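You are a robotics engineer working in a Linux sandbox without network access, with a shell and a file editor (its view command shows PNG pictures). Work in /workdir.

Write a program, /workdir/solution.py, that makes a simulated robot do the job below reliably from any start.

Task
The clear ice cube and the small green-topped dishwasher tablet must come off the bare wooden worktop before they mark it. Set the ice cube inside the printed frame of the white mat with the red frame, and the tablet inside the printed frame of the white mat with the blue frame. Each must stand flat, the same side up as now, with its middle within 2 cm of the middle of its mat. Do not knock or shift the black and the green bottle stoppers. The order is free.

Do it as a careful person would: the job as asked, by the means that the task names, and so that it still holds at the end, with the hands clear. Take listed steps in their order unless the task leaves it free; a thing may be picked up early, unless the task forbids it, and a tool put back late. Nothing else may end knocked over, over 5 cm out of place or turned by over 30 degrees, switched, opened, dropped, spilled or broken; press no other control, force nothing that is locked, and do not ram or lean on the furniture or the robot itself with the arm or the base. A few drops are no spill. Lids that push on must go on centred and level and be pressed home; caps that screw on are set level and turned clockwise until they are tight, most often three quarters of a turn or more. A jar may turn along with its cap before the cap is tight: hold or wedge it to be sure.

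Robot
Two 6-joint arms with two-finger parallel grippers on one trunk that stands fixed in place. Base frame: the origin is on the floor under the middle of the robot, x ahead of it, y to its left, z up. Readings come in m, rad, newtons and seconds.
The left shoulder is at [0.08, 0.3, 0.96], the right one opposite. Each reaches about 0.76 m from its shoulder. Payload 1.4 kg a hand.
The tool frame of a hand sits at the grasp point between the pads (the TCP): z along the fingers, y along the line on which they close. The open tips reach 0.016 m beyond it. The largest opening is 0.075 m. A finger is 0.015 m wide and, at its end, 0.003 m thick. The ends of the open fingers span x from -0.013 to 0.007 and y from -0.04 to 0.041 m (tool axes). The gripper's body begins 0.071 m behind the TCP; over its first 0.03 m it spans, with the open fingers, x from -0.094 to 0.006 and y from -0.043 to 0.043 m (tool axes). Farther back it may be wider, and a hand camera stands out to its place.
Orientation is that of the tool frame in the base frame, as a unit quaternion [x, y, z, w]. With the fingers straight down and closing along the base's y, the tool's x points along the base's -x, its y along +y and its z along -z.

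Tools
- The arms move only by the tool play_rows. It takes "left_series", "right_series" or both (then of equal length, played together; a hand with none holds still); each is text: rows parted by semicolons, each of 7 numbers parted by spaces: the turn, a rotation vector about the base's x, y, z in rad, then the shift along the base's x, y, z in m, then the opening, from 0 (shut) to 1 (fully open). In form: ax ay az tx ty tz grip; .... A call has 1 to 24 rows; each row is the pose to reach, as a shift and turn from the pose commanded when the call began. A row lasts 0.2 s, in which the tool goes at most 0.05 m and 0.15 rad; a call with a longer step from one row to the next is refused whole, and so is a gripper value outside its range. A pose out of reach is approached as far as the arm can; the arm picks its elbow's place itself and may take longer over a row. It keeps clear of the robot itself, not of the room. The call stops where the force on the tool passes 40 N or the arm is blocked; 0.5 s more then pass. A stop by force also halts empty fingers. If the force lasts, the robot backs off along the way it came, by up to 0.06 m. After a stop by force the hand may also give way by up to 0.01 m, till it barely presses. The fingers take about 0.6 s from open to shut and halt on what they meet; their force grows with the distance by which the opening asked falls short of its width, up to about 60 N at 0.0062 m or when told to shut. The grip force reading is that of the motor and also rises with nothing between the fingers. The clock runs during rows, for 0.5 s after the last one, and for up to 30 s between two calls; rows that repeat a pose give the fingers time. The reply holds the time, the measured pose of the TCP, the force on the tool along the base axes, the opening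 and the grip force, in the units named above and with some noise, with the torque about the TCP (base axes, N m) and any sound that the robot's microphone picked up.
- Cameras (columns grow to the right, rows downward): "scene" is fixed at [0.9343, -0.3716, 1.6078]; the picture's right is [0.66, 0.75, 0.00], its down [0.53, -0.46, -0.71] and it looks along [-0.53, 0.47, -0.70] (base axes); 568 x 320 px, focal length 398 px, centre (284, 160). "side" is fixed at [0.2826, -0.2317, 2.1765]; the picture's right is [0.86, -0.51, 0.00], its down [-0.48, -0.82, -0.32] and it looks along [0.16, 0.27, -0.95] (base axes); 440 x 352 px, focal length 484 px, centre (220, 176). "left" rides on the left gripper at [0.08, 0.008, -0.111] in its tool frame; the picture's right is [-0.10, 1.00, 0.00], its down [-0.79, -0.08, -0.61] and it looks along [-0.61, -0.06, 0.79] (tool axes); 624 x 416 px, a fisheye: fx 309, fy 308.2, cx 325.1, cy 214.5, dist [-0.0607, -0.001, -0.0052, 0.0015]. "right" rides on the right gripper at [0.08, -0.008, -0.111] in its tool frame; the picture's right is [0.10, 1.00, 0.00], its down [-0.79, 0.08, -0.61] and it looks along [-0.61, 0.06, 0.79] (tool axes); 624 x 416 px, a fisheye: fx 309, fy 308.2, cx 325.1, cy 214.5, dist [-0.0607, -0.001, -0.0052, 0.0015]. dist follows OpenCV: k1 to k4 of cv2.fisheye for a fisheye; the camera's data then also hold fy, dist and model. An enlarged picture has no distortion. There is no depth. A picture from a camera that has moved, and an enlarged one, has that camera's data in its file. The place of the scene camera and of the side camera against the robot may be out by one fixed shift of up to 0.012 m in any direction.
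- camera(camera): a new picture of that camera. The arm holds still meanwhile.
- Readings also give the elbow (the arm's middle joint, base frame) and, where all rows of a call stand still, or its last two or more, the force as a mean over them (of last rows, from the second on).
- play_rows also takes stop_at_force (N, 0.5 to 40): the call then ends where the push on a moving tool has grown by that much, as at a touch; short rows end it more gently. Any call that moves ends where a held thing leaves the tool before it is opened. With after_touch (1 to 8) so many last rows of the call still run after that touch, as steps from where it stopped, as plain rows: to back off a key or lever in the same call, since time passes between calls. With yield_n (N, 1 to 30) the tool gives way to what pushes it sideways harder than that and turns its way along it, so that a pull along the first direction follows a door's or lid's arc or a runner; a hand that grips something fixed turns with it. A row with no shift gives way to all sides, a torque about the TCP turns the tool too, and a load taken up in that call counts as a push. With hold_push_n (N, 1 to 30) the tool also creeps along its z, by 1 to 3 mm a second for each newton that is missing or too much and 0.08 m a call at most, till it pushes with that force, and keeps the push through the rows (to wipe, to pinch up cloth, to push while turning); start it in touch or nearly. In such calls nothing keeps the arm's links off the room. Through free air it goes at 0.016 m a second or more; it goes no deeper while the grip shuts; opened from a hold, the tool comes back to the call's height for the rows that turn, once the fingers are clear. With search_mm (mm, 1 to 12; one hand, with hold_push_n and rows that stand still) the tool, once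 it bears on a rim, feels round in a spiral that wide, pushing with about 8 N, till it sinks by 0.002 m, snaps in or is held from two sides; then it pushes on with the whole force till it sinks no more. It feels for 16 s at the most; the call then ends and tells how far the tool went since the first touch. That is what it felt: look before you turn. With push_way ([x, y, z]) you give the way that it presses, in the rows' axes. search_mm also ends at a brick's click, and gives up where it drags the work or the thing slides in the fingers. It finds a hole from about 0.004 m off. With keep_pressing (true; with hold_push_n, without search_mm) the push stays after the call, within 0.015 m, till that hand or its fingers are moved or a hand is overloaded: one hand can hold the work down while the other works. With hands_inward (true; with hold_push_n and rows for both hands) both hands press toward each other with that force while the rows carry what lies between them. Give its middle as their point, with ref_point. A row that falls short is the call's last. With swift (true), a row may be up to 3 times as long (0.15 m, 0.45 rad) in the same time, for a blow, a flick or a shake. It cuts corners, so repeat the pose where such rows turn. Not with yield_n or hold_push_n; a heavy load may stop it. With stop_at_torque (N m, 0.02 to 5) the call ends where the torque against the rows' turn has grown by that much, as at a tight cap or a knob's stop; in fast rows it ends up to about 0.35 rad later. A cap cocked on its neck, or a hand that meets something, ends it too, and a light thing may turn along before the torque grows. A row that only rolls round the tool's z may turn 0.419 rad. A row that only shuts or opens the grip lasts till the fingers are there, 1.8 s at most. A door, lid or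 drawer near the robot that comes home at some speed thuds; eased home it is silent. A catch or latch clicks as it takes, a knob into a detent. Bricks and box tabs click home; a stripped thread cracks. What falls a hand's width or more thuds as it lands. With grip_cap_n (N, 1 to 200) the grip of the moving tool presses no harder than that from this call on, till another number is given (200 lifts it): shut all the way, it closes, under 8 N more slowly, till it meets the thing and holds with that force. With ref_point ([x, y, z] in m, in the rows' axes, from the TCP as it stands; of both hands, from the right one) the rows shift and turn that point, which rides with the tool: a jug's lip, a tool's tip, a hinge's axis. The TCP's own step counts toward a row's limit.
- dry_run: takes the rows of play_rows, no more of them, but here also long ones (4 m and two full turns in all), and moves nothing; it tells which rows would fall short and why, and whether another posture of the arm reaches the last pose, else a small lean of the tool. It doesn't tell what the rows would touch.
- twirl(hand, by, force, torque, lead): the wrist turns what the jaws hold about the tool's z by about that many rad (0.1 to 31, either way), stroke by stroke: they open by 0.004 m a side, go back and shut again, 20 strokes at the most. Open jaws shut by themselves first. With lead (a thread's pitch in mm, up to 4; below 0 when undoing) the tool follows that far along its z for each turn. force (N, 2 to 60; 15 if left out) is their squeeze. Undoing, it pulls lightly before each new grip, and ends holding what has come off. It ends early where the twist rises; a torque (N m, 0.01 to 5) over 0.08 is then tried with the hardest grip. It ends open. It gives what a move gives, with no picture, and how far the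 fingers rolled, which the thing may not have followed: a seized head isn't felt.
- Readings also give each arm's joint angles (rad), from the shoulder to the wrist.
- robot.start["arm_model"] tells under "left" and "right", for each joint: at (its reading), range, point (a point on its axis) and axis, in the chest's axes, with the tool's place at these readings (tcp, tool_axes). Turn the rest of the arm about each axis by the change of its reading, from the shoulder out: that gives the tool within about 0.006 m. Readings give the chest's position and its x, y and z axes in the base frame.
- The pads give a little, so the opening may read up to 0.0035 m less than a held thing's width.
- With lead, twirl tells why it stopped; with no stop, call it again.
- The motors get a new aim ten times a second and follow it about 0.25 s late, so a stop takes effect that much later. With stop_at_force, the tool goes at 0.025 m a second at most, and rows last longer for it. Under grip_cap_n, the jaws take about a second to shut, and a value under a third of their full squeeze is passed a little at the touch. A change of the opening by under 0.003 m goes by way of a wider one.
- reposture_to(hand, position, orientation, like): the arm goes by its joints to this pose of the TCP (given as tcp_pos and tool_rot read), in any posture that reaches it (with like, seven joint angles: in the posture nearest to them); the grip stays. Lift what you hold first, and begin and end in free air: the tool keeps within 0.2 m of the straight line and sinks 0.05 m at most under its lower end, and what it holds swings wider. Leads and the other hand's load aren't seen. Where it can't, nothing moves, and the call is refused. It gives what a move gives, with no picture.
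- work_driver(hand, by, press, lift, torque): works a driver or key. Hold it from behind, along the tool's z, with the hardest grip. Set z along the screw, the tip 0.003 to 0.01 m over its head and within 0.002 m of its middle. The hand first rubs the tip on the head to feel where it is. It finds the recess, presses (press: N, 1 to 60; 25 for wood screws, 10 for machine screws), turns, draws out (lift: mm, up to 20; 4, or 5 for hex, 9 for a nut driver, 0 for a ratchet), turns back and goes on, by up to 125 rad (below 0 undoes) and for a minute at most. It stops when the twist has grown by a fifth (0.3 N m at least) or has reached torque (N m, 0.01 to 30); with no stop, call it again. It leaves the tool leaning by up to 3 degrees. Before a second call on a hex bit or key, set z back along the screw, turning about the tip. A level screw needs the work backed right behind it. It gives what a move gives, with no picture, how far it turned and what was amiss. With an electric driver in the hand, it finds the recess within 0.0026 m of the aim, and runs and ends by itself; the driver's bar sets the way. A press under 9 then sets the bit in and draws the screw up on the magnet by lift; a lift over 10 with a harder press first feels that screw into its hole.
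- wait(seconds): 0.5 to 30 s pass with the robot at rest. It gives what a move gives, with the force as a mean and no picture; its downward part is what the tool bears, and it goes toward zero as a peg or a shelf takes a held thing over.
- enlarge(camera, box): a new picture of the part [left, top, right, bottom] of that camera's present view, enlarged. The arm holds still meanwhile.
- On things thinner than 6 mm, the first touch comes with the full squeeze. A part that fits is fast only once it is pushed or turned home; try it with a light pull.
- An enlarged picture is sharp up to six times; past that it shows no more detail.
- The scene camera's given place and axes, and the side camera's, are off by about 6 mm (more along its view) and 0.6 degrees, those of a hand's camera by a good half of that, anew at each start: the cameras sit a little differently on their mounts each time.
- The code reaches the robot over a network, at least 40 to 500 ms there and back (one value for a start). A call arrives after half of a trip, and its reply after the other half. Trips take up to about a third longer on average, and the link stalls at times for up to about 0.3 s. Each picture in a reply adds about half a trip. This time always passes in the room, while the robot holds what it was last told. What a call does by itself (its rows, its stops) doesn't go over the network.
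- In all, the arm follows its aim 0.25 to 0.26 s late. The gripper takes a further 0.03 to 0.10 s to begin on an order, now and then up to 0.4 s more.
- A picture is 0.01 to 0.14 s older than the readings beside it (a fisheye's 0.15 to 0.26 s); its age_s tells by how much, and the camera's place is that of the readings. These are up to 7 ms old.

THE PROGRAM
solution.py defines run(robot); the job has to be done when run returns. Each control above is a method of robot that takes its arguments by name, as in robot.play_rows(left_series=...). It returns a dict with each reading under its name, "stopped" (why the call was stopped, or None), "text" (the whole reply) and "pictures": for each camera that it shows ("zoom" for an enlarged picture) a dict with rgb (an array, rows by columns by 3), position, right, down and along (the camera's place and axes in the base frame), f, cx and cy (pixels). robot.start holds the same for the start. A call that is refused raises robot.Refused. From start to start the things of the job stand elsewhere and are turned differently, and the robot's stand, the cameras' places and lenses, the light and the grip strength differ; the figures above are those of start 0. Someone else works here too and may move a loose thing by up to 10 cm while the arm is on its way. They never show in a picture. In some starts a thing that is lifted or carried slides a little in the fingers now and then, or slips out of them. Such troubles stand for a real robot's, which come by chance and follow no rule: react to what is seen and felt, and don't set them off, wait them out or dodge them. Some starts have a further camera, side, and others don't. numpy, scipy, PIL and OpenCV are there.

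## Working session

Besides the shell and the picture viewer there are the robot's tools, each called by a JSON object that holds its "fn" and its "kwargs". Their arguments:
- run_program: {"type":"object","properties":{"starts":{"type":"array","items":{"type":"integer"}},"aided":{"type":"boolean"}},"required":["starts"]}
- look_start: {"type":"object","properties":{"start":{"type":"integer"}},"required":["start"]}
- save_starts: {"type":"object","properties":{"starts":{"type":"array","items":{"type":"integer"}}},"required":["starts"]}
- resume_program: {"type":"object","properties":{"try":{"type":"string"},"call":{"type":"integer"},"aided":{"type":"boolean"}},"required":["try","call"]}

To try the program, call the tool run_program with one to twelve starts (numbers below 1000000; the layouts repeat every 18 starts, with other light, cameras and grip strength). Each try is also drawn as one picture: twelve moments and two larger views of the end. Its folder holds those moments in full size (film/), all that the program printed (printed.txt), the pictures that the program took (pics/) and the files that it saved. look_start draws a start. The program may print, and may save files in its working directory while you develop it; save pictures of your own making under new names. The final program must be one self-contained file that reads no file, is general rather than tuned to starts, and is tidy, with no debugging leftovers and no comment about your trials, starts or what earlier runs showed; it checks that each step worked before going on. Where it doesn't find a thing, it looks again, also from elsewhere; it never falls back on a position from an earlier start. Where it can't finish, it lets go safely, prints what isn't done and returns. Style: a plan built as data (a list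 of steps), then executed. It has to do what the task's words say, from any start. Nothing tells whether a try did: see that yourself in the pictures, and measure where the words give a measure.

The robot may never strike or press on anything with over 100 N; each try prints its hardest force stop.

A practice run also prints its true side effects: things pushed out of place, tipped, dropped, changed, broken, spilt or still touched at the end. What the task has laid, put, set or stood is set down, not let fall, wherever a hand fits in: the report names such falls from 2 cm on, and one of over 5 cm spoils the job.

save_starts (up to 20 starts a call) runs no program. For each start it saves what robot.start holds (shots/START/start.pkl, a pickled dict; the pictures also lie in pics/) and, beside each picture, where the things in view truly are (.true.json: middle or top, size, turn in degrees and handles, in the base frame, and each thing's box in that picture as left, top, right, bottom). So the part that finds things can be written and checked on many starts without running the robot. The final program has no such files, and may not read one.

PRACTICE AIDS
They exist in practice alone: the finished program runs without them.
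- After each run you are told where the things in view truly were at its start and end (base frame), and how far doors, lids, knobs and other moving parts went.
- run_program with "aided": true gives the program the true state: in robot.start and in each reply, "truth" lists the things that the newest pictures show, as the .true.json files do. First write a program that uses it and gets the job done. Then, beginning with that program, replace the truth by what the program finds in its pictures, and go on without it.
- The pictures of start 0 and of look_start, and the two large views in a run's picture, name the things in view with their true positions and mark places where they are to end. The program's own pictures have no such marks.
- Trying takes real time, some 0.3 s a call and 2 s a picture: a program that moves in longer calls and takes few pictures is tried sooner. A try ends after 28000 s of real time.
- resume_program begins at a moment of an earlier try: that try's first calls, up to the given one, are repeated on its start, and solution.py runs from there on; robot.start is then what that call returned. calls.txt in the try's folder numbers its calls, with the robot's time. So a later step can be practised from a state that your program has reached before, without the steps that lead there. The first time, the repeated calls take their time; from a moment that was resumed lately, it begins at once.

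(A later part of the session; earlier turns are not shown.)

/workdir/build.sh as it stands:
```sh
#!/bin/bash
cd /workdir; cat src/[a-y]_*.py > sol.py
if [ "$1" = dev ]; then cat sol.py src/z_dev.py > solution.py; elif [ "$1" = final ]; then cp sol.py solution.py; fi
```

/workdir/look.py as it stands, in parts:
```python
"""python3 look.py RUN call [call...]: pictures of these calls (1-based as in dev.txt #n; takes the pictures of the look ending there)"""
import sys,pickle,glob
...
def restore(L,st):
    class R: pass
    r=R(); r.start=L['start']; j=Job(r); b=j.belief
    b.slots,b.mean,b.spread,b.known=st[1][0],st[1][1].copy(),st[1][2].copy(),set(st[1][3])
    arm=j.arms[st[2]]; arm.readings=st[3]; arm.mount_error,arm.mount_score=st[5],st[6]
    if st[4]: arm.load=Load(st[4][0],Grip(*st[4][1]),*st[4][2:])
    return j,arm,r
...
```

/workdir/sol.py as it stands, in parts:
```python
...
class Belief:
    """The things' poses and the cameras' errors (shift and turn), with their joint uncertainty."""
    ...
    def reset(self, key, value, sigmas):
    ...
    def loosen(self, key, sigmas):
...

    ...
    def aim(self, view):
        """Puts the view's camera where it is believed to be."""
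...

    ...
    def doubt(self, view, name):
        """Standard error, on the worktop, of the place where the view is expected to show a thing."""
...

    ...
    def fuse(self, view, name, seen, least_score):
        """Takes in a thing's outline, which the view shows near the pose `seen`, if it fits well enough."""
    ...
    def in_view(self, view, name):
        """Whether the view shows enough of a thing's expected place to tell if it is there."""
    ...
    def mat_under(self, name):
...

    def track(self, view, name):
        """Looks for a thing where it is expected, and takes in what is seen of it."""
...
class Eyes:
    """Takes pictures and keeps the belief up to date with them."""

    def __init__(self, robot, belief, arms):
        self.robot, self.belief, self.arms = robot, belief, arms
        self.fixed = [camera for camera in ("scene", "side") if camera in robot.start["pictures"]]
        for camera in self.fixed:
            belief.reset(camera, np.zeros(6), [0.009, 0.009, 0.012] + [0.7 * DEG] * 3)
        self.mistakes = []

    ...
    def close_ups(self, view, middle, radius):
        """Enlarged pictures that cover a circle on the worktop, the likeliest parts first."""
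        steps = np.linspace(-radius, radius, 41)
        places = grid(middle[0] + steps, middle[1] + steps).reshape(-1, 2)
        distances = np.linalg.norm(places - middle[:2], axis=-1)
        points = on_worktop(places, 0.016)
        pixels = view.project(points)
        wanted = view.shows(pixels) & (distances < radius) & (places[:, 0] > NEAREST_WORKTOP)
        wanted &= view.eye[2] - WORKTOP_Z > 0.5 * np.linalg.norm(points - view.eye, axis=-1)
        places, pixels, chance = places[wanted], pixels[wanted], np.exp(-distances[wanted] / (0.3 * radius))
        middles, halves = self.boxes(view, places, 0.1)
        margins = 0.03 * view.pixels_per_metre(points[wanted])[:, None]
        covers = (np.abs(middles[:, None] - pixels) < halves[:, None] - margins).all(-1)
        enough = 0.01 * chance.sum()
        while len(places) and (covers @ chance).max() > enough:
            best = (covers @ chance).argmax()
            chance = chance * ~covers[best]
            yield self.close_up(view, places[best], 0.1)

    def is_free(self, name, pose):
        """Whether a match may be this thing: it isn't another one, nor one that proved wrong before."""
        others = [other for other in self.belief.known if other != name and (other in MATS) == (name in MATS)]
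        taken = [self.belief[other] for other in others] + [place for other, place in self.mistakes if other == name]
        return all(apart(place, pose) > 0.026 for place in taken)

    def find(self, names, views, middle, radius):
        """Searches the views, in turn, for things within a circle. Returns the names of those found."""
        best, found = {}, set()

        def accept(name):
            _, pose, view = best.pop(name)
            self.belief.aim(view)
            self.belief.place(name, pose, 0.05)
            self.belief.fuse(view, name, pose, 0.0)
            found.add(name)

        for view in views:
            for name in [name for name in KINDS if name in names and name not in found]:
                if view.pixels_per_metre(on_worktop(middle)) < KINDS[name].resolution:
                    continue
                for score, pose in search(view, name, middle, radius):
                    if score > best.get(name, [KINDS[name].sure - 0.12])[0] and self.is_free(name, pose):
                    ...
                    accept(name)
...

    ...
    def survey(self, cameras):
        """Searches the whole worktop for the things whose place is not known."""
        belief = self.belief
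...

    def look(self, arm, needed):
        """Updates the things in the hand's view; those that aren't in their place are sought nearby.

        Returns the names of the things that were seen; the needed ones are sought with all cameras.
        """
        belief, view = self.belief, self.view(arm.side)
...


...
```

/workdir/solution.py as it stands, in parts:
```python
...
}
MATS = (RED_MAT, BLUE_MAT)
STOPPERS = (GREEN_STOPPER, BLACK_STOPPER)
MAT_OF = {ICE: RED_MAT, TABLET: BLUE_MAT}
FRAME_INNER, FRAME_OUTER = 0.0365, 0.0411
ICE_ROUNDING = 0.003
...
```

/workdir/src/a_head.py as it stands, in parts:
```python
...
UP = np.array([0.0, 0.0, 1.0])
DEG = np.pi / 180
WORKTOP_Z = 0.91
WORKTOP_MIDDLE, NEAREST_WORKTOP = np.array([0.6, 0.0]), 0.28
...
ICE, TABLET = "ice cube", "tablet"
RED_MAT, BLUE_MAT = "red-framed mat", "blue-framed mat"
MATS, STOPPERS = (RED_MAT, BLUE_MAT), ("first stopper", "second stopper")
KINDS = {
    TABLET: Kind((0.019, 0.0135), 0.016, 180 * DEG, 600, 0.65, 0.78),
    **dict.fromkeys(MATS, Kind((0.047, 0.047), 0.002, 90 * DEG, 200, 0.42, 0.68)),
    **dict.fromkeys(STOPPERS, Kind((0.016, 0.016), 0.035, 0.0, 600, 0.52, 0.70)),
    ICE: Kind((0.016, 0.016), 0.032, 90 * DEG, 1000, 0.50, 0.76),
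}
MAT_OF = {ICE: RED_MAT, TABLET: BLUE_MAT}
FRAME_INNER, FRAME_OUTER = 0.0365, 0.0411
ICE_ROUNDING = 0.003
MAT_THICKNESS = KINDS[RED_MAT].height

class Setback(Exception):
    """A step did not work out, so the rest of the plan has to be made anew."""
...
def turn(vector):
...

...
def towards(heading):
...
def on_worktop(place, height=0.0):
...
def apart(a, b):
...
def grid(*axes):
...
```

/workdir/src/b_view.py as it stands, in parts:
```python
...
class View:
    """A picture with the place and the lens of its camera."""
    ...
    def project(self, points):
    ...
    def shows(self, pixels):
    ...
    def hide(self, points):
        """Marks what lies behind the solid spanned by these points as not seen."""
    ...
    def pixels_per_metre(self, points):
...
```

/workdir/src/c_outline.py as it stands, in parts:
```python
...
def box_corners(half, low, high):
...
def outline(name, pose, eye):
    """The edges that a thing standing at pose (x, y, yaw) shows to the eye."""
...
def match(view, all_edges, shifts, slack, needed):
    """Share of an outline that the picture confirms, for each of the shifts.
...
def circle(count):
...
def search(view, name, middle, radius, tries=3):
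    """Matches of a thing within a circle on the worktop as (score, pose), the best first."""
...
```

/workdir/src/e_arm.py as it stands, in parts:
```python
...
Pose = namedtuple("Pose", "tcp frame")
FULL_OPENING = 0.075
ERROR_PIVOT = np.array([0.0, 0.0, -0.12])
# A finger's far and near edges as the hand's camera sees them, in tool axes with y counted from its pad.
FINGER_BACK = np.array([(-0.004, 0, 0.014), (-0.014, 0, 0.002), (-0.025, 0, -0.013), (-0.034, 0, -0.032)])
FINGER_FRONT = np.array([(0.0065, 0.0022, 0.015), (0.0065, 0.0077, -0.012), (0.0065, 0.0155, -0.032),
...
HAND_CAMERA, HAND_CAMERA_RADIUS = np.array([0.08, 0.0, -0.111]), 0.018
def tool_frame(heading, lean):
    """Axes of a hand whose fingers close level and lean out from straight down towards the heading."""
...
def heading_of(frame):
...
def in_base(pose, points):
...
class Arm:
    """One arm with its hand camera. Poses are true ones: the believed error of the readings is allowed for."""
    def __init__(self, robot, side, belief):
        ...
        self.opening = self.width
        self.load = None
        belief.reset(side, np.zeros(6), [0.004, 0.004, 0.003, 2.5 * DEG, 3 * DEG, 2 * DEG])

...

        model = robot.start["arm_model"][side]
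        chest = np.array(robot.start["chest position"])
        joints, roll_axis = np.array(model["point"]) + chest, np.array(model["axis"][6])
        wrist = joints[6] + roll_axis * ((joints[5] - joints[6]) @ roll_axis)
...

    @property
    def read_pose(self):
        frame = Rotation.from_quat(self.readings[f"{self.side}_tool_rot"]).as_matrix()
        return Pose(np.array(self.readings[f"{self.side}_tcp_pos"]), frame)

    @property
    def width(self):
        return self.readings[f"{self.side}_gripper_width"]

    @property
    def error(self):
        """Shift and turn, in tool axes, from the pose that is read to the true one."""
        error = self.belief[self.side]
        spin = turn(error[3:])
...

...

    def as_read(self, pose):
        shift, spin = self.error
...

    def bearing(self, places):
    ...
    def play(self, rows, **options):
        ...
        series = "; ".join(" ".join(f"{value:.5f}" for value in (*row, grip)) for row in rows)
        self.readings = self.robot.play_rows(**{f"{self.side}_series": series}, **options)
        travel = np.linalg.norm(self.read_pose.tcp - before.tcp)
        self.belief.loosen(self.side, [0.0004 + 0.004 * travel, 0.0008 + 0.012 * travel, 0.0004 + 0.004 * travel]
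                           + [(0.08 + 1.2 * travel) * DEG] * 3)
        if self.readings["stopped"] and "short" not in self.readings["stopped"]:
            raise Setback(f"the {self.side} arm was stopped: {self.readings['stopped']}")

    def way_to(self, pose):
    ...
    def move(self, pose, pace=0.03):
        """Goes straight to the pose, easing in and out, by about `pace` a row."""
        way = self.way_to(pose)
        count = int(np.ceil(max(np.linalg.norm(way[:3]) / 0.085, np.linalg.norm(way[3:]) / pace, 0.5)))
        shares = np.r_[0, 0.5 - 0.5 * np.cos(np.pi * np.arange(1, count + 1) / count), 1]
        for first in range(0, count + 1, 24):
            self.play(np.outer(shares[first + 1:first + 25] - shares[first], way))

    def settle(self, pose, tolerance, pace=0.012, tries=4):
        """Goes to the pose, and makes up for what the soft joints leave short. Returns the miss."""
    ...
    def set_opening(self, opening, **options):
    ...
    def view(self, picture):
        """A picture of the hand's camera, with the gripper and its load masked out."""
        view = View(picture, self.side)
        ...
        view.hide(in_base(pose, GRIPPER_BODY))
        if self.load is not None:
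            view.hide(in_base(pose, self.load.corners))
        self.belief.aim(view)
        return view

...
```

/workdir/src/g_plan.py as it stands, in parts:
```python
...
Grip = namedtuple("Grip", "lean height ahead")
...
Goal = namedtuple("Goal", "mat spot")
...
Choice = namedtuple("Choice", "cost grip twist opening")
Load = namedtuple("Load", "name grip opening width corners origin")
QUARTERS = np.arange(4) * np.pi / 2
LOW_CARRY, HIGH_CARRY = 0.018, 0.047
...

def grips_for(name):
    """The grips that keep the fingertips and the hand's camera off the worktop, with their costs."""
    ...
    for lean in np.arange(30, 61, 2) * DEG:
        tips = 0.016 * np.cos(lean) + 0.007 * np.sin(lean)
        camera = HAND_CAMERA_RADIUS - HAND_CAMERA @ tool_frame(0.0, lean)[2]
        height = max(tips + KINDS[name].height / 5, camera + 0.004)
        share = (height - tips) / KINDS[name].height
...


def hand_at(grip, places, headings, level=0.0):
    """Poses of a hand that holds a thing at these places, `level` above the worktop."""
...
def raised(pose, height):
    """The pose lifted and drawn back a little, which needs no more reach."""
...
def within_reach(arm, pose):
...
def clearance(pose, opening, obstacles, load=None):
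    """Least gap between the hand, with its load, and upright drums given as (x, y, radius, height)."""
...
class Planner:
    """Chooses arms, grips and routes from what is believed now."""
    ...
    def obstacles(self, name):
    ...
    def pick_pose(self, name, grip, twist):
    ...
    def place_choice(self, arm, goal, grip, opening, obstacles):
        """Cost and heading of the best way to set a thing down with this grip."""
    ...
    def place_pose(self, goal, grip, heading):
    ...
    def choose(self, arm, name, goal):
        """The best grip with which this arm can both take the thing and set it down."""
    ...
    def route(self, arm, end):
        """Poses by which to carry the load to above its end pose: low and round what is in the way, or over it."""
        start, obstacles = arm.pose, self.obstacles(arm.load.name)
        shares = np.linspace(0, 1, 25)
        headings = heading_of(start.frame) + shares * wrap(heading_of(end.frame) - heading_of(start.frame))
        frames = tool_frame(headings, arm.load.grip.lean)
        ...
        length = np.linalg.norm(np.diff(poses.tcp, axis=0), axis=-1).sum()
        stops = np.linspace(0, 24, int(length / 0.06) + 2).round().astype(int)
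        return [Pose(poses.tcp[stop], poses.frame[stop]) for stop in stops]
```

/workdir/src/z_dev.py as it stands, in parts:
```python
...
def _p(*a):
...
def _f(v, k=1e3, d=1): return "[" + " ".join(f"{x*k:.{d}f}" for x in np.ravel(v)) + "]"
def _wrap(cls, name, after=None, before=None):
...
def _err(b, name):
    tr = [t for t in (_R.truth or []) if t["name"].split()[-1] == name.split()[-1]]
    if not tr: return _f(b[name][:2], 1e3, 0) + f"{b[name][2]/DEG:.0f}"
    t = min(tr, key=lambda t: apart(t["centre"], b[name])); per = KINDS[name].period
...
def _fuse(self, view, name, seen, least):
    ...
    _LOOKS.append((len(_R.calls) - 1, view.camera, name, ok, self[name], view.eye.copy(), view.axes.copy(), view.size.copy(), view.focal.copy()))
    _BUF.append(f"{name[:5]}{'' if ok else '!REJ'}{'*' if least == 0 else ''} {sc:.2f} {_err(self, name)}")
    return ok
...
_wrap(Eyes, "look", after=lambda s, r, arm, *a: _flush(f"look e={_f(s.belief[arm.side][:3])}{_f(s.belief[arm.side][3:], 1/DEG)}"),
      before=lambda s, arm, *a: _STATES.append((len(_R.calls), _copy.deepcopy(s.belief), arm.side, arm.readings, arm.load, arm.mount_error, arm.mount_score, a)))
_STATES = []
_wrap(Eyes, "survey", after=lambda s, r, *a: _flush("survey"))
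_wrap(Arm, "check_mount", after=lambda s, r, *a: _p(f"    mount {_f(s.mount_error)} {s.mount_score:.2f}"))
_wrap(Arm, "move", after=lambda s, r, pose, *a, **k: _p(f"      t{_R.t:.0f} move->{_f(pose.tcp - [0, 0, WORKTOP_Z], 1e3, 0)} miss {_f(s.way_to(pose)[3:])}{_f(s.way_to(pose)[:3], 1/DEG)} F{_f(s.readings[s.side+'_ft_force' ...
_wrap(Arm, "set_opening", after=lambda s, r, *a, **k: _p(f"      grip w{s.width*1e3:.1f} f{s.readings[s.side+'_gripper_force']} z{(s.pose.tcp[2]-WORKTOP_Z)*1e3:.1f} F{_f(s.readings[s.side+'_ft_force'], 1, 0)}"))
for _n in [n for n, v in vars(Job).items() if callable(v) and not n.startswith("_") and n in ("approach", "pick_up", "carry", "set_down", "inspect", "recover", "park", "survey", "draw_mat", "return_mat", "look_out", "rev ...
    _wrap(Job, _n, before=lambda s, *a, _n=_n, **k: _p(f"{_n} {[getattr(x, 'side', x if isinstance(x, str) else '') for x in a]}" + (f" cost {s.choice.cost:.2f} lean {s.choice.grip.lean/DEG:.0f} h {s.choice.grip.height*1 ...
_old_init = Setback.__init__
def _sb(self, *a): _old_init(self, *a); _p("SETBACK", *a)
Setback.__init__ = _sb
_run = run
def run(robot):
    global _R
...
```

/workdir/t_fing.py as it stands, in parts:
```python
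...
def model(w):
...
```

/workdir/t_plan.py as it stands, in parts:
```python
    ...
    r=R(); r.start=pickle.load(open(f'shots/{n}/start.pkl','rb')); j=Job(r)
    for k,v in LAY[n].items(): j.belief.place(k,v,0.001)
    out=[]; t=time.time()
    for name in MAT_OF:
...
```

```bash
cd /workdir && python3 - <<'E'
def sub(f,a,b,n=1):
    s=open(f).read(); assert a in s,(f,a); open(f,'w').write(s.replace(a,b,n))
sub('src/a_head.py','''MATS, STOPPERS = (RED_MAT, BLUE_MAT), ("first stopper", "second stopper")
''','''MATS = (RED_MAT, BLUE_MAT)
# The two stoppers, and room for whatever else looks like one and has to be kept clear of.
STOPPERS = tuple(f"stopper {number}" for number in range(1, 5))
''')
sub('src/a_head.py','0.035, 0.0, 600, 0.52, 0.70','0.035, 0.0, 600, 0.50, 0.63')
sub('src/a_head.py','''MAT_OF = {ICE: RED_MAT, TABLET: BLUE_MAT}
''','''MAT_OF = {ICE: RED_MAT, TABLET: BLUE_MAT}
NEEDED = {ICE, TABLET, *MATS}
SOUGHT = NEEDED | set(STOPPERS[:2])
''')
f='src/e_arm.py'
sub(f,'''FULL_OPENING = 0.075
''','''FULL_OPENING = 0.075
# How far each joint's friction lets it trail its command.
JOINT_PLAY = np.array([0.004, 0.011, 0.0, 0.006, 0.005, 0.005, 0.005])
''')
sub(f,'''        self.load = None
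        belief.reset''','''        self.load, self.lag = None, np.zeros(len(JOINT_PLAY))
        belief.reset''')
sub(f,'''        model = robot.start["arm_model"][side]
        chest = np.array(robot.start["chest position"])
        joints''','''        self.model = model = robot.start["arm_model"][side]
        self.chest = chest = np.array(robot.start["chest position"])
        joints''')
sub(f,'''    def as_read(self, pose):''','''    @property
    def joint_play(self):
        """The turn and shift of the tool that the play of each joint amounts to."""
        axes, shift, tcp, columns = np.eye(3), self.chest, self.read_pose.tcp, []
        angles = np.subtract(self.readings[f"{self.side}_joint angles"], self.model["at"])
        for point, axis, angle in zip(self.model["point"], self.model["axis"], angles):
            point, axis = axes @ point + shift, axes @ axis
            columns.append(np.r_[axis, np.cross(axis, tcp - point)])
            spin = turn(angle * axis)
            axes, shift = spin @ axes, spin @ (shift - point) + point
        return np.transpose(columns) * JOINT_PLAY

    def as_read(self, pose):''')
sub(f,'''        self.readings = self.robot.play_rows(**{f"{self.side}_series": series}, **options)
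''','''        try:
            self.readings = self.robot.play_rows(**{f"{self.side}_series": series}, **options)
        except self.robot.Refused as refusal:
            raise Setback(f"a move of the {self.side} arm was refused: {refusal}") from refusal
        self.lag = np.clip(self.lag + np.linalg.pinv(self.joint_play) @ rows[-1], -1, 1)
''')
sub(f,'''        if self.readings["stopped"] and "short" not in self.readings["stopped"]:
''','''        if self.readings["stopped"] and "short" not in self.readings["stopped"]:
            self.lag[:] = 0
''')
sub(f,'''        """Goes straight to the pose, easing in and out, by about `pace` a row."""
        way = self.way_to(pose)
        count = int(np.ceil(max(np.linalg.norm(way[:3]) / 0.085, np.linalg.norm(way[3:]) / pace, 0.5)))
        shares = np.r_[0, 0.5 - 0.5 * np.cos(np.pi * np.arange(1, count + 1) / count), 1]
        for first in range(0, count + 1, 24):
            self.play(np.outer(shares[first + 1:first + 25] - shares[first], way))
''','''        """Takes up the joints' play, then goes straight to the pose, easing in and out, by about `pace` a row."""
        way, play = self.way_to(pose), self.joint_play
        steps = np.linalg.pinv(play) @ way
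        take_up = play @ np.where(np.abs(steps) > 0.25, np.sign(steps) - self.lag, 0)
        count = int(np.ceil(max(np.linalg.norm(way[:3]) / 0.085, np.linalg.norm(way[3:]) / pace, 1.5)))
        shares = 0.5 - 0.5 * np.cos(np.pi * np.r_[:count + 1, count] / count)
        rows = np.r_[np.zeros((1, 6)), take_up + np.outer(shares, way)]
        for first in range(0, len(rows) - 1, 24):
            self.play(rows[first + 1:first + 25] - rows[first])
''')
sub(f,'''        """A picture of the hand's camera, with the gripper and its load masked out."""''','''        """A picture of the hand's camera, with the gripper masked out."""''')
sub(f,'''        if self.load is not None:
            view.hide(in_base(pose, self.load.corners))
''','')
E
cat > src/f_eyes.py <<'E'


# ---------------------------------------------------------------- looking

class Eyes:
    """Takes pictures and keeps the belief up to date with them."""

    def __init__(self, robot, belief, arms):
        self.robot, self.belief, self.arms = robot, belief, arms
        self.fixed = [camera for camera in ("scene", "side") if camera in robot.start["pictures"]]
        for camera in self.fixed:
            belief.reset(camera, np.zeros(6), [0.009, 0.009, 0.012] + [0.7 * DEG] * 3)
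        self.mistakes = []

    def view(self, camera, box=None):
        if box is None:
            picture = self.robot.camera(camera=camera)["pictures"][camera]
        else:
            picture = self.robot.enlarge(camera=camera, box=[int(edge) for edge in box])["pictures"]["zoom"]
        if camera in self.arms:
            return self.arms[camera].view(picture)
        view = View(picture, camera)
        self.belief.aim(view)
        return view

    @staticmethod
    def boxes(view, points, radius):
        """Middles and half sizes of the parts of a view that show so much round each point."""
        half = np.clip(radius * view.pixels_per_metre(points) / view.size[1], 1 / 12, 0.35)[..., None] * view.size
        return np.clip(view.project(points), half, view.size - half), half

    def close_up(self, view, point, radius):
        middle, half = self.boxes(view, point, radius)
        return self.view(view.camera, [*(middle - half), *(middle + half)])

    def close_ups(self, view, middle, radius):
        """Enlarged pictures that cover a circle on the worktop, the likeliest parts first."""
        steps = np.linspace(-radius, radius, 41)
        points = on_worktop(grid(middle[0] + steps, middle[1] + steps).reshape(-1, 2), 0.016)
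        distances = np.linalg.norm(points[:, :2] - middle[:2], axis=-1)
        pixels = view.project(points)
        wanted = view.shows(pixels) & (distances < radius) & (points[:, 0] > NEAREST_WORKTOP)
        wanted &= view.eye[2] - WORKTOP_Z > 0.4 * np.linalg.norm(points - view.eye, axis=-1)
        points, pixels, chance = points[wanted], pixels[wanted], np.exp(-distances[wanted] / (0.3 * radius))
        middles, halves = self.boxes(view, points, 0.1)
        margins = 0.03 * view.pixels_per_metre(points)[:, None]
        covers = (np.abs(middles[:, None] - pixels) < halves[:, None] - margins).all(-1)
        enough = 0.01 * chance.sum()
        while len(points) and (covers @ chance).max() > enough:
            best = (covers @ chance).argmax()
            chance = chance * ~covers[best]
            yield self.close_up(view, points[best], 0.1)

    def views_of(self, cameras, middle, radius):
        for camera in cameras:
            view = self.view(camera)
            yield view
            yield from self.close_ups(view, middle, radius)

    def is_free(self, name, pose):
        """Whether a match may be this thing: it isn't another one, nor one that proved wrong before."""
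        others = [other for other in self.belief.known if other != name and (other in MATS) == (name in MATS)]
        taken = [self.belief[other] for other in others] + [place for other, place in self.mistakes if other == name]
        return all(apart(place, pose) > 0.026 for place in taken)

    def find(self, names, views, middle, radius, lenience=0.12):
        """Searches the views, in turn, for things within a circle. Returns the names of those found."""
        matches, found = {name: [] for name in KINDS if name in names}, set()

        def accept(name, margin):
            for score, pose, view in sorted(matches[name], key=lambda entry: -entry[0]):
                if name not in found and score > KINDS[name].sure + margin and self.is_free(name, pose):
                    self.belief.aim(view)
                    self.belief.place(name, pose, 0.05)
                    self.belief.fuse(view, name, pose, 0.0)
                    found.add(name)

        for view in views:
            for name in [name for name in matches if name not in found]:
                if view.pixels_per_metre(on_worktop(middle)) > KINDS[name].resolution:
                    matches[name] += [(*entry, view) for entry in search(view, name, middle, radius)]
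                    accept(name, max(-lenience, 0))
            if len(found) == len(matches):
                break
        for name in matches:
            accept(name, -lenience)
        return found

    def survey(self, cameras):
        """Searches the whole worktop for the things whose place is not known."""
        belief = self.belief
        if set(MATS) - belief.known:
            self.find(set(MATS) - belief.known, map(self.view, cameras), WORKTOP_MIDDLE, 0.62)
        if SOUGHT - belief.known:
            middle = np.mean([belief[mat][:2] for mat in MATS if mat in belief.known] or [WORKTOP_MIDDLE], 0)
            self.find(SOUGHT - belief.known, self.views_of(cameras, middle, 0.5), middle, 0.55)

    def slide(self, arm, view):
        """How far the load has slid ahead and up in the fingers, or None if the view doesn't show it."""
        load, pose = arm.load, arm.pose
        foot = load.foot(pose)
        lift = (foot[2] - WORKTOP_Z) * UP
        if load.name == ICE:
            view = self.close_up(view, foot, 0.05)
        edges = outline(load.name, load.pose(pose), view.eye - lift)
        slides = grid(np.arange(-12, 13, 2), np.arange(-30, 12, 0.5)).reshape(-1, 2) / 1000
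        scores = match(view, edges, lift + slides @ [towards(heading_of(pose.frame)), UP], 0.6, 0.45)
        best = np.argmax(scores - 8 * np.abs(slides[:, 0]) - 3 * np.abs(slides[:, 1]))
        return slides[best] if scores[best] > KINDS[load.name].fair else None

    def look(self, arm, needed=(), view=None):
        """Updates the things in the hand's view; those that aren't in their place are sought nearby.

        Returns the names of the things that were seen; the needed ones are sought with all cameras.
        """
        belief, view = self.belief, view or self.view(arm.side)
        if arm.load:
            view.hide(in_base(arm.pose, arm.load.corners))
        seen, missed = set(), set()
        for name in [name for name in KINDS if name in belief.known]:
            own_view, middle = view, on_worktop(belief[name], 0.016)
            if name == ICE:
                if apart(middle, view.eye) > 0.25 or not view.shows(view.project(middle)) or arm.load:
                    continue
                own_view = self.close_up(view, middle, 0.04 + 2 * belief.doubt(view, ICE))
            if belief.in_view(own_view, name):
                (seen if belief.track(own_view, name) else missed).add(name)
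        belief.aim(view)
        for name in [name for name in KINDS if name in (missed | set(needed)) - seen - set(STOPPERS)]:
            place = belief[name]
            views = chain([view], self.close_ups(view, place, 0.13) if name == ICE else [])
            if self.find({name}, views, place, 0.13, 0.12 if name in needed else 0.0):
                seen.add(name)
            elif name in needed:
                self.find({name}, self.views_of(self.fixed, place, 0.13), place, 0.13)
        moved = [name for name in STOPPERS if name in missed]
        for name in moved + [name for name in STOPPERS if name not in belief.known][:1]:
            self.find({name}, [view], belief[name] if name in moved else arm.pose.tcp, 0.15, -0.15)
        return seen
E
python3 - <<'E'
def sub(f,a,b,n=1):
    s=open(f).read(); assert a in s,(f,a); open(f,'w').write(s.replace(a,b,n))
f='/workdir/src/g_plan.py'
sub(f,'''Load = namedtuple("Load", "name grip opening width corners origin")
''','')
sub(f,'''def grips_for(name):''','''class Load(namedtuple("Load", "name grip yaw width opening origin")):
    """A held thing: its yaw against the hand's heading, the opening to let it go with, and where it was taken."""

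    @property
    def corners(self):
        corners = box_corners(KINDS[self.name].half, 0, KINDS[self.name].height) @ turn(self.yaw * UP).T
        return (corners + [self.grip.ahead, 0, -self.grip.height]) @ tool_frame(0.0, self.grip.lean)

    def foot(self, hand):
        return hand.tcp + self.grip.ahead * towards(heading_of(hand.frame)) - self.grip.height * UP

    def pose(self, hand):
        return np.array([*self.foot(hand)[:2], heading_of(hand.frame) + self.yaw])


def grips_for(name):''')
sub(f,'''        """Poses by which to carry the load to above its end pose: low and round what is in the way, or over it."""''',
'''        """Poses by which to carry the load to above its end pose: low and round what is in the way, or over it.

        The first one is straight above or below the hand.
        """''')
sub(f,'''np.linspace(0, 24, int(length / 0.06) + 2)''','''np.linspace(0, 24, int(length / 0.055) + 2)''')
E
cat > src/h_job.py <<'E'


# ---------------------------------------------------------------- the job

Step = namedtuple("Step", "action arguments")
TRAVEL_Z = WORKTOP_Z + 0.09
GRIP_FORCE = 20
WELL_PLACED, PLACED = 0.011, 0.017
MOST_PLANS = 16
# Heights and turns from which the hand looks at a thing, one after the other until it is seen.
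HOVERS = [(0.085, 0.0), (0.085, 0.0), (0.065, 18 * DEG), (0.11, -18 * DEG), (0.085, 0.0)]


class Job:
    """Makes plans and carries out their steps."""

    def __init__(self, robot):
        self.belief = Belief()
        self.arms = {side: Arm(robot, side, self.belief) for side in ("left", "right")}
        self.eyes = Eyes(robot, self.belief, self.arms)
        self.planner = Planner(self.belief, self.arms)
        self.out, self.choice, self.heading = set(), None, None

    def in_place(self, name, tolerance=WELL_PLACED):
        mat = MAT_OF[name]
        return {name, mat} <= self.belief.known and apart(self.belief[name], self.belief[mat]) < tolerance

    def plan(self):
        """The steps that remain to be done."""
        names = [name for name, mat in MAT_OF.items() if {name, mat} <= self.belief.known]
        ways = {name: self.planner.legs(name) for name in names if not self.in_place(name)}
        steps = []
        for name in sorted(ways, key=lambda name: ways[name][0] + (name == TABLET)):
            cost, legs = ways[name]
            for arm, goal in legs if np.isfinite(cost) else ():
                steps += [Step(action, (arm, name, goal))
                          for action in (self.approach, self.pick_up, self.carry, self.set_down, self.inspect)]
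        return steps + [Step(self.clear_hands, ())] + [Step(self.review, (name,)) for name in MAT_OF]

    def survey(self):
        """Finds the things with the fixed cameras, and what they don't show with the hands' cameras."""
        self.eyes.survey(self.eyes.fixed)
        for arm, heading in product(self.arms.values(), np.array([-35, 0, 35]) * DEG):
            if SOUGHT <= self.belief.known:
                return
            self.bring_out(arm)
            arm.move(Pose(on_worktop(arm.base + 0.42 * towards(heading), 0.16), tool_frame(heading, 20 * DEG)))
            self.eyes.look(arm)
            self.eyes.survey([arm.side])
        if NEEDED - self.belief.known:
            self.clear_hands()
            self.eyes.mistakes.clear()
            self.eyes.survey(self.eyes.fixed)

    def rise(self, arm):
        """Lifts the hand to where it can travel over everything."""
        pose = arm.pose
        if pose.tcp[2] < TRAVEL_Z - 0.015:
            lift = TRAVEL_Z - pose.tcp[2]
            arm.move(Pose(pose.tcp + min(lift, 0.04) * UP - 0.01 * towards(heading_of(pose.frame)), pose.frame), 0.012)
            if lift > 0.05:
                arm.move(within_reach(arm, raised(arm.pose, TRAVEL_Z - arm.pose.tcp[2])))

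    def park(self, arm):
        self.rise(arm)
        arm.move(Pose(np.array([arm.base[0] + 0.25, arm.base[1], TRAVEL_Z + 0.02]), tool_frame(0.0, 10 * DEG)))
        self.out.remove(arm)

    def clear_hands(self):
        for arm in list(self.out):
            self.park(arm)

    def bring_out(self, arm):
        for other in self.out - {arm}:
            self.park(other)
        self.out.add(arm)
        self.rise(arm)

    def look_closely(self, arm, name, stance):
        """Looks at a thing from above the pose that stance() gives, and from elsewhere until it is seen."""
        self.bring_out(arm)
        arm.opening = FULL_OPENING
        for height, swing in HOVERS:
            pose = stance()
            arm.move(within_reach(arm, raised(Pose(pose.tcp, turn(swing * UP) @ pose.frame), height)))
            if name in self.eyes.look(arm, [name]) and apart(stance().tcp, pose.tcp) < 0.04:
                return
        self.eyes.mistakes.append((name, self.belief[name]))
        self.belief.known.discard(name)
        raise Setback(f"the hand's camera doesn't show the {name}")

    def approach(self, arm, name, goal):
        """Brings the open hand over the thing, and chooses the grip from what the hand's camera shows."""
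        def stance():
            self.choice = self.planner.choose(arm, name, goal)
            if not np.isfinite(self.choice.cost):
                raise Setback(f"the {arm.side} arm can't move the {name}")
            return self.planner.pick_pose(name, self.choice.grip, self.choice.twist)

        self.look_closely(arm, name, stance)
        arm.move(within_reach(arm, raised(stance(), HOVERS[0][0])))

    def pick_up(self, arm, name, goal):
        """Comes down round the thing, looking on the way, grips it and lifts it."""
        _, grip, twist, opening = self.choice
        arm.opening, expected = opening, self.belief[name]
        for lift in (KINDS[name].height + 0.012, 0.006):
            arm.settle(within_reach(arm, raised(self.planner.pick_pose(name, grip, twist), lift)), 0.004, tries=3)
            seen = name in self.eyes.look(arm, [name] if lift > 0.01 else [])
            if (lift > 0.01 and not seen) or apart(self.belief[name], expected) > 0.015:
                raise Setback(f"the {name} is not where it was")
            pose = self.planner.pick_pose(name, grip, twist)
            if clearance(pose, opening, self.planner.obstacles(name)) < 0.001:
                raise Setback(f"something is in the way of the {name}")
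        if arm.settle(pose, 0.0015, pace=0.005) > 0.006:
            raise Setback(f"the hand doesn't get down to the {name}")

        pose, origin, quarter = arm.pose, self.belief[name], round(twist / (np.pi / 2))
        arm.set_opening(0.0, grip_cap_n=GRIP_FORCE)
        if not -0.005 < arm.width - 2 * KINDS[name].half[1 - quarter % 2] < 0.003:
            arm.set_opening(opening)
            raise Setback(f"the fingers did not close squarely on the {name}")
        foot = on_worktop(origin, MAT_THICKNESS if self.belief.mat_under(name) else 0.0)
        heading = heading_of(pose.frame)
        grip = Grip(np.arccos(-pose.frame[2, 2]), pose.tcp[2] - foot[2], (foot - pose.tcp) @ towards(heading))
        arm.load = Load(name, grip, -quarter * np.pi / 2, arm.width, opening, np.array([*origin[:2], heading]))
        self.belief.known.discard(name)
        arm.settle(within_reach(arm, raised(arm.pose, LOW_CARRY)), 0.006, pace=0.006, tries=2)

    @staticmethod
    def check_hold(arm):
        if arm.width < arm.load.width - 0.006:
            raise Setback(f"the {arm.load.name} slipped out of the fingers")

    def watch_load(self, arm, needed=()):
        """Follows how the load sits in the fingers, and looks round. Returns the names of the things seen."""
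        self.check_hold(arm)
        load, view = arm.load, self.eyes.view(arm.side)
        slide = self.eyes.slide(arm, view)
        if slide is not None and np.linalg.norm(slide) > 0.003:
            grip = load.grip._replace(ahead=load.grip.ahead + slide[0], height=load.grip.height - slide[1])
            arm.load = load._replace(grip=grip)
            if grip.height - tips_below(grip.lean) > KINDS[load.name].height - 0.007:
                raise Setback(f"the {load.name} has slid to the fingertips")
        return self.eyes.look(arm, needed, view)

    def end_pose(self, arm, goal):
        load = arm.load
        cost, self.heading = self.planner.place_choice(arm, goal, load.grip, load.opening, self.planner.obstacles(load.name))
        if not np.isfinite(cost):
            raise Setback(f"the {load.name} can't be set down as it is held")
        return self.planner.place_pose(goal, load.grip, self.heading)

    def carry(self, arm, name, goal):
        """Takes the load to just above its goal in short legs, and follows the mat if that has been moved."""
        self.watch_load(arm)
        for _ in range(20):
            end = self.end_pose(arm, goal)
            level, *stops = self.planner.route(arm, end)
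            if abs(level.tcp[2] - arm.pose.tcp[2]) > 0.007:
                arm.move(level, 0.008)
            arm.move(stops[0], 0.014)
            needed = {goal.mat} - {None} if len(stops) == 1 else set()
            if self.watch_load(arm, needed) >= needed and len(stops) == 1:
                if apart(self.planner.place_pose(goal, arm.load.grip, self.heading).tcp, end.tcp) < 0.015:
                    return
            elif needed and apart(self.end_pose(arm, goal).tcp, end.tcp) < 0.015:
                break
        raise Setback(f"the hand's camera doesn't show the place for the {name}")

    def set_down(self, arm, name, goal):
        pose = self.planner.place_pose(goal, arm.load.grip, self.heading)
        arm.settle(within_reach(arm, raised(pose, 0.008)), 0.003, pace=0.008, tries=3)
        self.lower(arm, pose)

    def lower(self, arm, pose):
        """Brings the load down until it stands, and lets it go."""
        self.check_hold(arm)
        arm.settle(Pose(pose.tcp - 0.002 * UP, pose.frame), 0.003, pace=0.004, tries=2)
        self.check_hold(arm)
        self.let_go(arm, 0.005)

    def let_go(self, arm, doubt):
        load, arm.load = arm.load, None
        self.belief.place(load.name, load.pose(arm.pose), doubt)
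        room = clearance(arm.pose, load.opening, self.planner.obstacles(load.name))
        arm.set_opening(load.opening if room > 0.002 else load.width + 0.008)

    def inspect(self, arm, name, goal):
        """Lifts the hand off the thing and checks that it stands where it should."""
        self.rise(arm)
        if name not in self.eyes.look(arm, [name]):
            raise Setback(f"the {name} is not seen where it was set down")
        if goal.mat and not self.in_place(name):
            raise Setback(f"the {name} is off the middle of its mat")

    def review(self, name):
        """Checks, with the hands clear, that the thing still stands on its mat."""
        if not self.in_place(name):
            raise Setback(f"the {name} is not on the {MAT_OF[name]}")
        for camera in self.eyes.fixed:
            view = self.eyes.close_up(self.eyes.view(camera), on_worktop(self.belief[name]), 0.08)
            if all(self.belief.in_view(view, thing) and self.belief.track(view, thing) for thing in (MAT_OF[name], name)):
                return
        arm = min(self.arms.values(), key=lambda arm: apart(arm.base, self.belief[name]))
        self.look_closely(arm, name, lambda: hand_at(Grip(45 * DEG, 0.025, 0.03), self.belief[name], arm.bearing(self.belief[name])))
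        self.park(arm)
        if not self.in_place(name):
            raise Setback(f"the {name} is no longer on the {MAT_OF[name]}")

    def put_aside(self, arm):
        """Frees the hand: what it still holds is set down, where it is or else where it was taken."""
        load = arm.load
        try:
            self.check_hold(arm)
            place = load.pose(arm.pose)
            pose = hand_at(load.grip, place, heading_of(arm.pose.frame))
            if clearance(pose, load.width + 0.008, self.planner.obstacles(load.name), load) > 0.001:
                self.lower(arm, pose)
            else:
                self.carry(arm, load.name, Goal(None, load.origin))
                self.set_down(arm, load.name, Goal(None, load.origin))
        except Setback:
            if arm.load:
                self.let_go(arm, 0.02)
                self.belief.loosen(load.name, [0, 0, 30 * DEG])
        self.rise(arm)
        self.eyes.look(arm, [load.name])

    def work(self):
        """One plan, made and carried out; a setback ends it early."""
        for arm in self.out:
            if arm.load:
                self.put_aside(arm)
        if NEEDED - self.belief.known:
            self.survey()
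        for step in self.plan():
            step.action(*step.arguments)


def run(robot):
    job = Job(robot)
    for _ in range(MOST_PLANS):
        try:
            job.work()
            break
        except Setback as setback:
            print(f"Planning anew: {setback}.")
    for arm in job.out:
        if arm.load:
            job.put_aside(arm)
    job.clear_hands()
    for name in MAT_OF:
        if not job.in_place(name, PLACED):
            print(f"Not done: the {name} is not on the {MAT_OF[name]}.")
E
python3 - <<'E'
def sub(f,a,b,n=1):
    s=open(f).read(); assert a in s,(f,a); open(f,'w').write(s.replace(a,b,n))
f='/workdir/src/g_plan.py'
sub(f,'''def grips_for(name):''','''def tips_below(lean):
    return 0.016 * np.cos(lean) + 0.007 * np.sin(lean)


def grips_for(name):''')
sub(f,'''        tips = 0.016 * np.cos(lean) + 0.007 * np.sin(lean)
        camera = HAND_CAMERA_RADIUS - HAND_CAMERA @ tool_frame(0.0, lean)[2]
''','''        tips, camera = tips_below(lean), HAND_CAMERA_RADIUS - HAND_CAMERA @ tool_frame(0.0, lean)[2]
''')
f='/workdir/src/z_dev.py'
sub(f,'''"recover", "park"''','''"put_aside", "park"''')
sub(f,'''_STATES = []
''','''_STATES = []
def _truth(name):
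    tr = [t for t in (_R.truth or []) if t["name"].split()[-1] == name.split()[-1]]
    return tr[0] if tr else None
def _slide(s, r, arm, view):
    t = _truth(arm.load.name); foot = arm.load.foot(arm.pose); x = ""
    if t:
        d = np.array(t["centre"]) - foot - KINDS[arm.load.name].height / 2 * UP
        x = f" true {_f([d @ towards(heading_of(arm.pose.frame)), d[2]])} tilt {t.get('tilt')} z {(t['centre'][2]-WORKTOP_Z-KINDS[arm.load.name].height/2)*1e3:.0f}"
    _p(f"    slide #{len(_R.calls)} {None if r is None else _f(r)} lift {(foot[2]-WORKTOP_Z)*1e3:.0f}{x} f{arm.readings[arm.side+'_gripper_force']}")
_wrap(Eyes, "slide", after=_slide)
''')
sub(f,'''    tr = [t for t in (_R.truth or []) if t["name"].split()[-1] == name.split()[-1]]
    if not tr: return''','''    tr = [t for t in (_R.truth or []) if t["name"].split()[-1] == name.replace("stopper ", "stopper\\n").split("\\n")[0].split()[-1]]
    if not tr: return''')
sub(f,'''arm.mount_score, a)))''','''arm.mount_score, a[:1])))''')
sub(f,'''f"{name[:5]}{''','''f"{name[:4]+name[-1]}{''')
sub('/workdir/look.py','arm.load=Load(st[4][0],Grip(*st[4][1]),*st[4][2:])','arm.load=Load(st[4][0],Grip(*st[4][1]),*st[4][2:])')
E
cd /workdir; ./build.sh dev; python3 t_plan.py 0 3 | cut -c1-200
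```

```text
Traceback (most recent call last):
  File "/workdir/t_plan.py", line 10, in <module>
    cost,legs=j.planner.legs(name); s=f'{name[:3]} {cost:.1f}'
              ~~~~~~~~~~~~~~^^^^^^
  File "/workdir/sol.py", line 1011, in legs
    ways = [(self.choose(arm, name, goal).cost, [(arm, goal)]) for arm in self.arms.values()]
             ~~~~~~~~~~~^^^^^^^^^^^^^^^^^
  File "/workdir/sol.py", line 973, in choose
    obstacles, options = self.obstacles(name), []
                         ~~~~~~~~~~~~~~^^^^^^
  File "/workdir/sol.py", line 931, in obstacles
    return [(*self.belief[other][:2], size_of(other), KINDS[other].height + MAT_THICKNESS) for other in others]
                                      ~~~~~~~^^^^^^^
  File "/workdir/sol.py", line 68, in size_of
    return float(np.hypot(*KINDS[name].half)) if KINDS[name].period else KINDS[name].half[0]
                                                 ~~~~~^^^^^^
KeyError: 'green stopper'
```

```bash
cd /workdir && python3 - <<'E'
def sub(f,a,b,n=1):
    s=open(f).read(); assert a in s,(f,a); open(f,'w').write(s.replace(a,b,n))
f='src/f_eyes.py'
sub(f,'''        if arm.load:
            view.hide(in_base(arm.pose, arm.load.corners))
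        seen''','''        seen''')
sub(f,''' or not view.shows(view.project(middle)) or arm.load:''',''' or not view.shows(view.project(middle)):''')
sub(f,'''            if belief.in_view(own_view, name):
''','''            if arm.load:
                own_view.hide(in_base(arm.pose, arm.load.corners))
            if belief.in_view(own_view, name):
''')
sub('t_plan.py',"j.belief.place(k,v,0.001)\n","j.belief.place({'green stopper':STOPPERS[0],'black stopper':STOPPERS[1]}.get(k,k),v,0.001)\n")
E
./build.sh dev; python3 t_plan.py 0 3 | cut -c1-200
```

```text
0 ice 0.2 l l40 ah4 tw0 op58 r28/130 g30/111 | tab 1.5 l l52 ah6 tw180 op53 r105/2 g29/19 1.6s
3 ice inf | tab 6.2 l l50 ah5 tw278 op64 r16/24 g9/49 via [0.63 0.02] r l52 ah6 tw90 op64 r15/52 g102/158 2.7s
```

{"fn": "run_program", "kwargs": {"starts": [1,4,7], "aided": true}}

```text
start 1: the program ran to its end; ended at 810 s after 1076 calls; force stops 0; side effects: bag was pushed out of place; picture: runs/011_start1/film.png
truly, at the start (base frame, m): ice cube middle [0.455, -0.011, 0.926], turned -143.0 degrees; beer mat middle [0.398, 0.175, 0.911], turned 97.0 degrees; dishwasher tablet middle [0.369, -0.123, 0.918], turned -117.0 degrees; beer mat middle [0.587, -0.098, 0.911], turned -51.0 degrees; bottle stopper middle [0.617, -0.014, 0.927], turned -96.0 degrees; bottle stopper middle [0.691, -0.162, 0.927], turned 37.0 degrees; paper bag middle [0.57, 0.58, 1.025]
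truly, at the end (base frame, m): ice cube middle [0.39, 0.166, 0.928], turned -125.0 degrees; beer mat middle [0.398, 0.175, 0.911], turned 97.0 degrees; dishwasher tablet middle [0.588, -0.096, 0.92], turned -159.0 degrees; beer mat middle [0.587, -0.096, 0.911], turned -51.0 degrees; bottle stopper middle [0.617, -0.014, 0.927], turned -96.0 degrees; bottle stopper middle [0.691, -0.162, 0.927], turned 37.0 degrees; paper bag middle [0.55, 0.68, 1.025]
truly, parts that move: top left service counter drawer slides from 0 (shut) to 475 (open) mm: -0 at the start, -0 to -0 on the way, -0 at the end; second left service counter drawer slides from 0 (shut) to 475 (open) mm: 0 at the start, 0 to 0 on the way, 0 at the end; spray bottle trigger turns from 0 (shut) to 20 (open) degrees: -0 at the start, -0 to -0 on the way, -0 at the end; third left service counter drawer slides from 0 (shut) to 475 (open) mm: 0 at the start, 0 to 0 on the way, 0 at the end; aisle light switch turns from -25 (shut) to 25 (open) degrees: 25 at the start, 25 to 25 on the way, 25 at the end; tap spout turns from 0 (shut) to 60 (open) degrees: 0 at the start, 0 to 0 on the way, 0 at the end
Planning anew: the hand's camera doesn't show the ice cube.
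Planning anew: the ice cube is not on the red-framed mat.
Planning anew: the ice cube is not on the red-framed mat.
Planning anew: the ice cube is not on the red-framed mat.
Planning anew: the ice cube is not on the red-framed mat.
Planning anew: the ice cube is not on the red-framed mat.
Planning anew: the ice cube is not on the red-framed mat.
Planning anew: the ice cube is not on the red-framed mat.
Planning anew: the ice cube is not on the red-framed mat.
Planning anew: the ice cube is not on the red-framed mat.
Planning anew: the ice cube is not on the red-framed mat.
Planning anew: the ice cube is not on the red-framed mat.
Planning anew: the ice cube is not on the red-framed mat.
Planning anew: the ice cube is not on the red-framed mat.
Planning anew: the hand's camera doesn't show the ice cube.
Planning anew: the ice cube is not on the red-framed mat.
Not done: the ice cube is not on the red-framed mat.

start 4: the program ran to its end; ended at 595 s after 1105 calls; force stops 0; side effects: none; picture: runs/011_start4/film.png
truly, at the start (base frame, m): ice cube middle [0.605, 0.153, 0.926], turned 45.0 degrees; beer mat middle [0.534, 0.31, 0.911], turned 79.0 degrees; dishwasher tablet middle [0.535, 0.034, 0.918], turned 121.0 degrees; beer mat middle [0.653, -0.085, 0.911], turned 74.0 degrees; bottle stopper middle [0.789, 0.22, 0.927], turned 88.0 degrees; bottle stopper middle [0.68, 0.07, 0.927], turned 152.0 degrees; top left service counter drawer middle [0.722, 0.139, 0.779], slid to -0.0 (shut 0.0, open 0.475); second left service counter drawer middle [0.722, 0.139, 0.635], slid to 0.0 (shut 0.0, open 0.475)
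truly, at the end (base frame, m): ice cube middle [0.533, 0.301, 0.928], turned 91.0 degrees; beer mat middle [0.534, 0.31, 0.911], turned 79.0 degrees; dishwasher tablet middle [0.652, -0.085, 0.92], turned 110.0 degrees; beer mat middle [0.653, -0.085, 0.911], turned 74.0 degrees; bottle stopper middle [0.789, 0.22, 0.927], turned 88.0 degrees; bottle stopper middle [0.68, 0.07, 0.927], turned 152.0 degrees
truly, parts that move: top left service counter drawer slides from 0 (shut) to 475 (open) mm: -0 at the start, -0 to -0 on the way, -0 at the end; second left service counter drawer slides from 0 (shut) to 475 (open) mm: 0 at the start, 0 to 0 on the way, 0 at the end; spray bottle trigger turns from 0 (shut) to 20 (open) degrees: -0 at the start, -0 to -0 on the way, -0 at the end
Planning anew: the hand's camera doesn't show the ice cube.
Planning anew: the ice cube is not on the red-framed mat.
Planning anew: the ice cube is not on the red-framed mat.
Planning anew: the ice cube is not on the red-framed mat.
Planning anew: the ice cube is not on the red-framed mat.
Planning anew: the ice cube is not on the red-framed mat.
Planning anew: the ice cube is not on the red-framed mat.
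Planning anew: the ice cube is not on the red-framed mat.
Planning anew: the ice cube is not on the red-framed mat.
Planning anew: the ice cube is not on the red-framed mat.
Planning anew: the ice cube is not on the red-framed mat.
Planning anew: the ice cube is not on the red-framed mat.
Planning anew: the ice cube is not on the red-framed mat.
Planning anew: the ice cube is not on the red-framed mat.
Planning anew: the ice cube is not on the red-framed mat.
Planning anew: the ice cube is not on the red-framed mat.
Not done: the ice cube is not on the red-framed mat.

start 7: the program ran to its end; ended at 210 s after 126 calls; force stops 0; side effects: none; picture: runs/011_start7/film.png
truly, at the start (base frame, m): ice cube middle [0.544, 0.144, 0.926], turned 136.0 degrees; beer mat middle [0.575, 0.26, 0.911], turned -103.0 degrees; dishwasher tablet middle [0.575, -0.051, 0.918], turned -119.0 degrees; beer mat middle [0.605, -0.204, 0.911], turned -2.0 degrees; bottle stopper middle [0.677, 0.263, 0.927], turned -63.0 degrees; bottle stopper middle [0.674, -0.036, 0.927], turned -77.0 degrees; top left service counter drawer middle [0.722, 0.039, 0.779], slid to -0.0 (shut 0.0, open 0.475)
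truly, at the end (base frame, m): ice cube middle [0.58, 0.262, 0.928], turned 177.0 degrees; beer mat middle [0.575, 0.26, 0.911], turned -103.0 degrees; dishwasher tablet middle [0.607, -0.206, 0.92], turned -171.0 degrees; beer mat middle [0.605, -0.203, 0.911], turned -2.0 degrees; bottle stopper middle [0.677, 0.263, 0.927], turned -63.0 degrees; bottle stopper middle [0.674, -0.036, 0.927], turned -77.0 degrees
truly, parts that move: top left service counter drawer slides from 0 (shut) to 475 (open) mm: -0 at the start, -0 to -0 on the way, -0 at the end; spray bottle trigger turns from 0 (shut) to 20 (open) degrees: -0 at the start, -0 to -0 on the way, -0 at the end; second left service counter drawer slides from 0 (shut) to 475 (open) mm: 0 at the start, 0 to 0 on the way, 0 at the end
Planning anew: the ice cube is not seen where it was set down.
Planning anew: the tablet has slid to the fingertips.
Planning anew: the tablet has slid to the fingertips.
```

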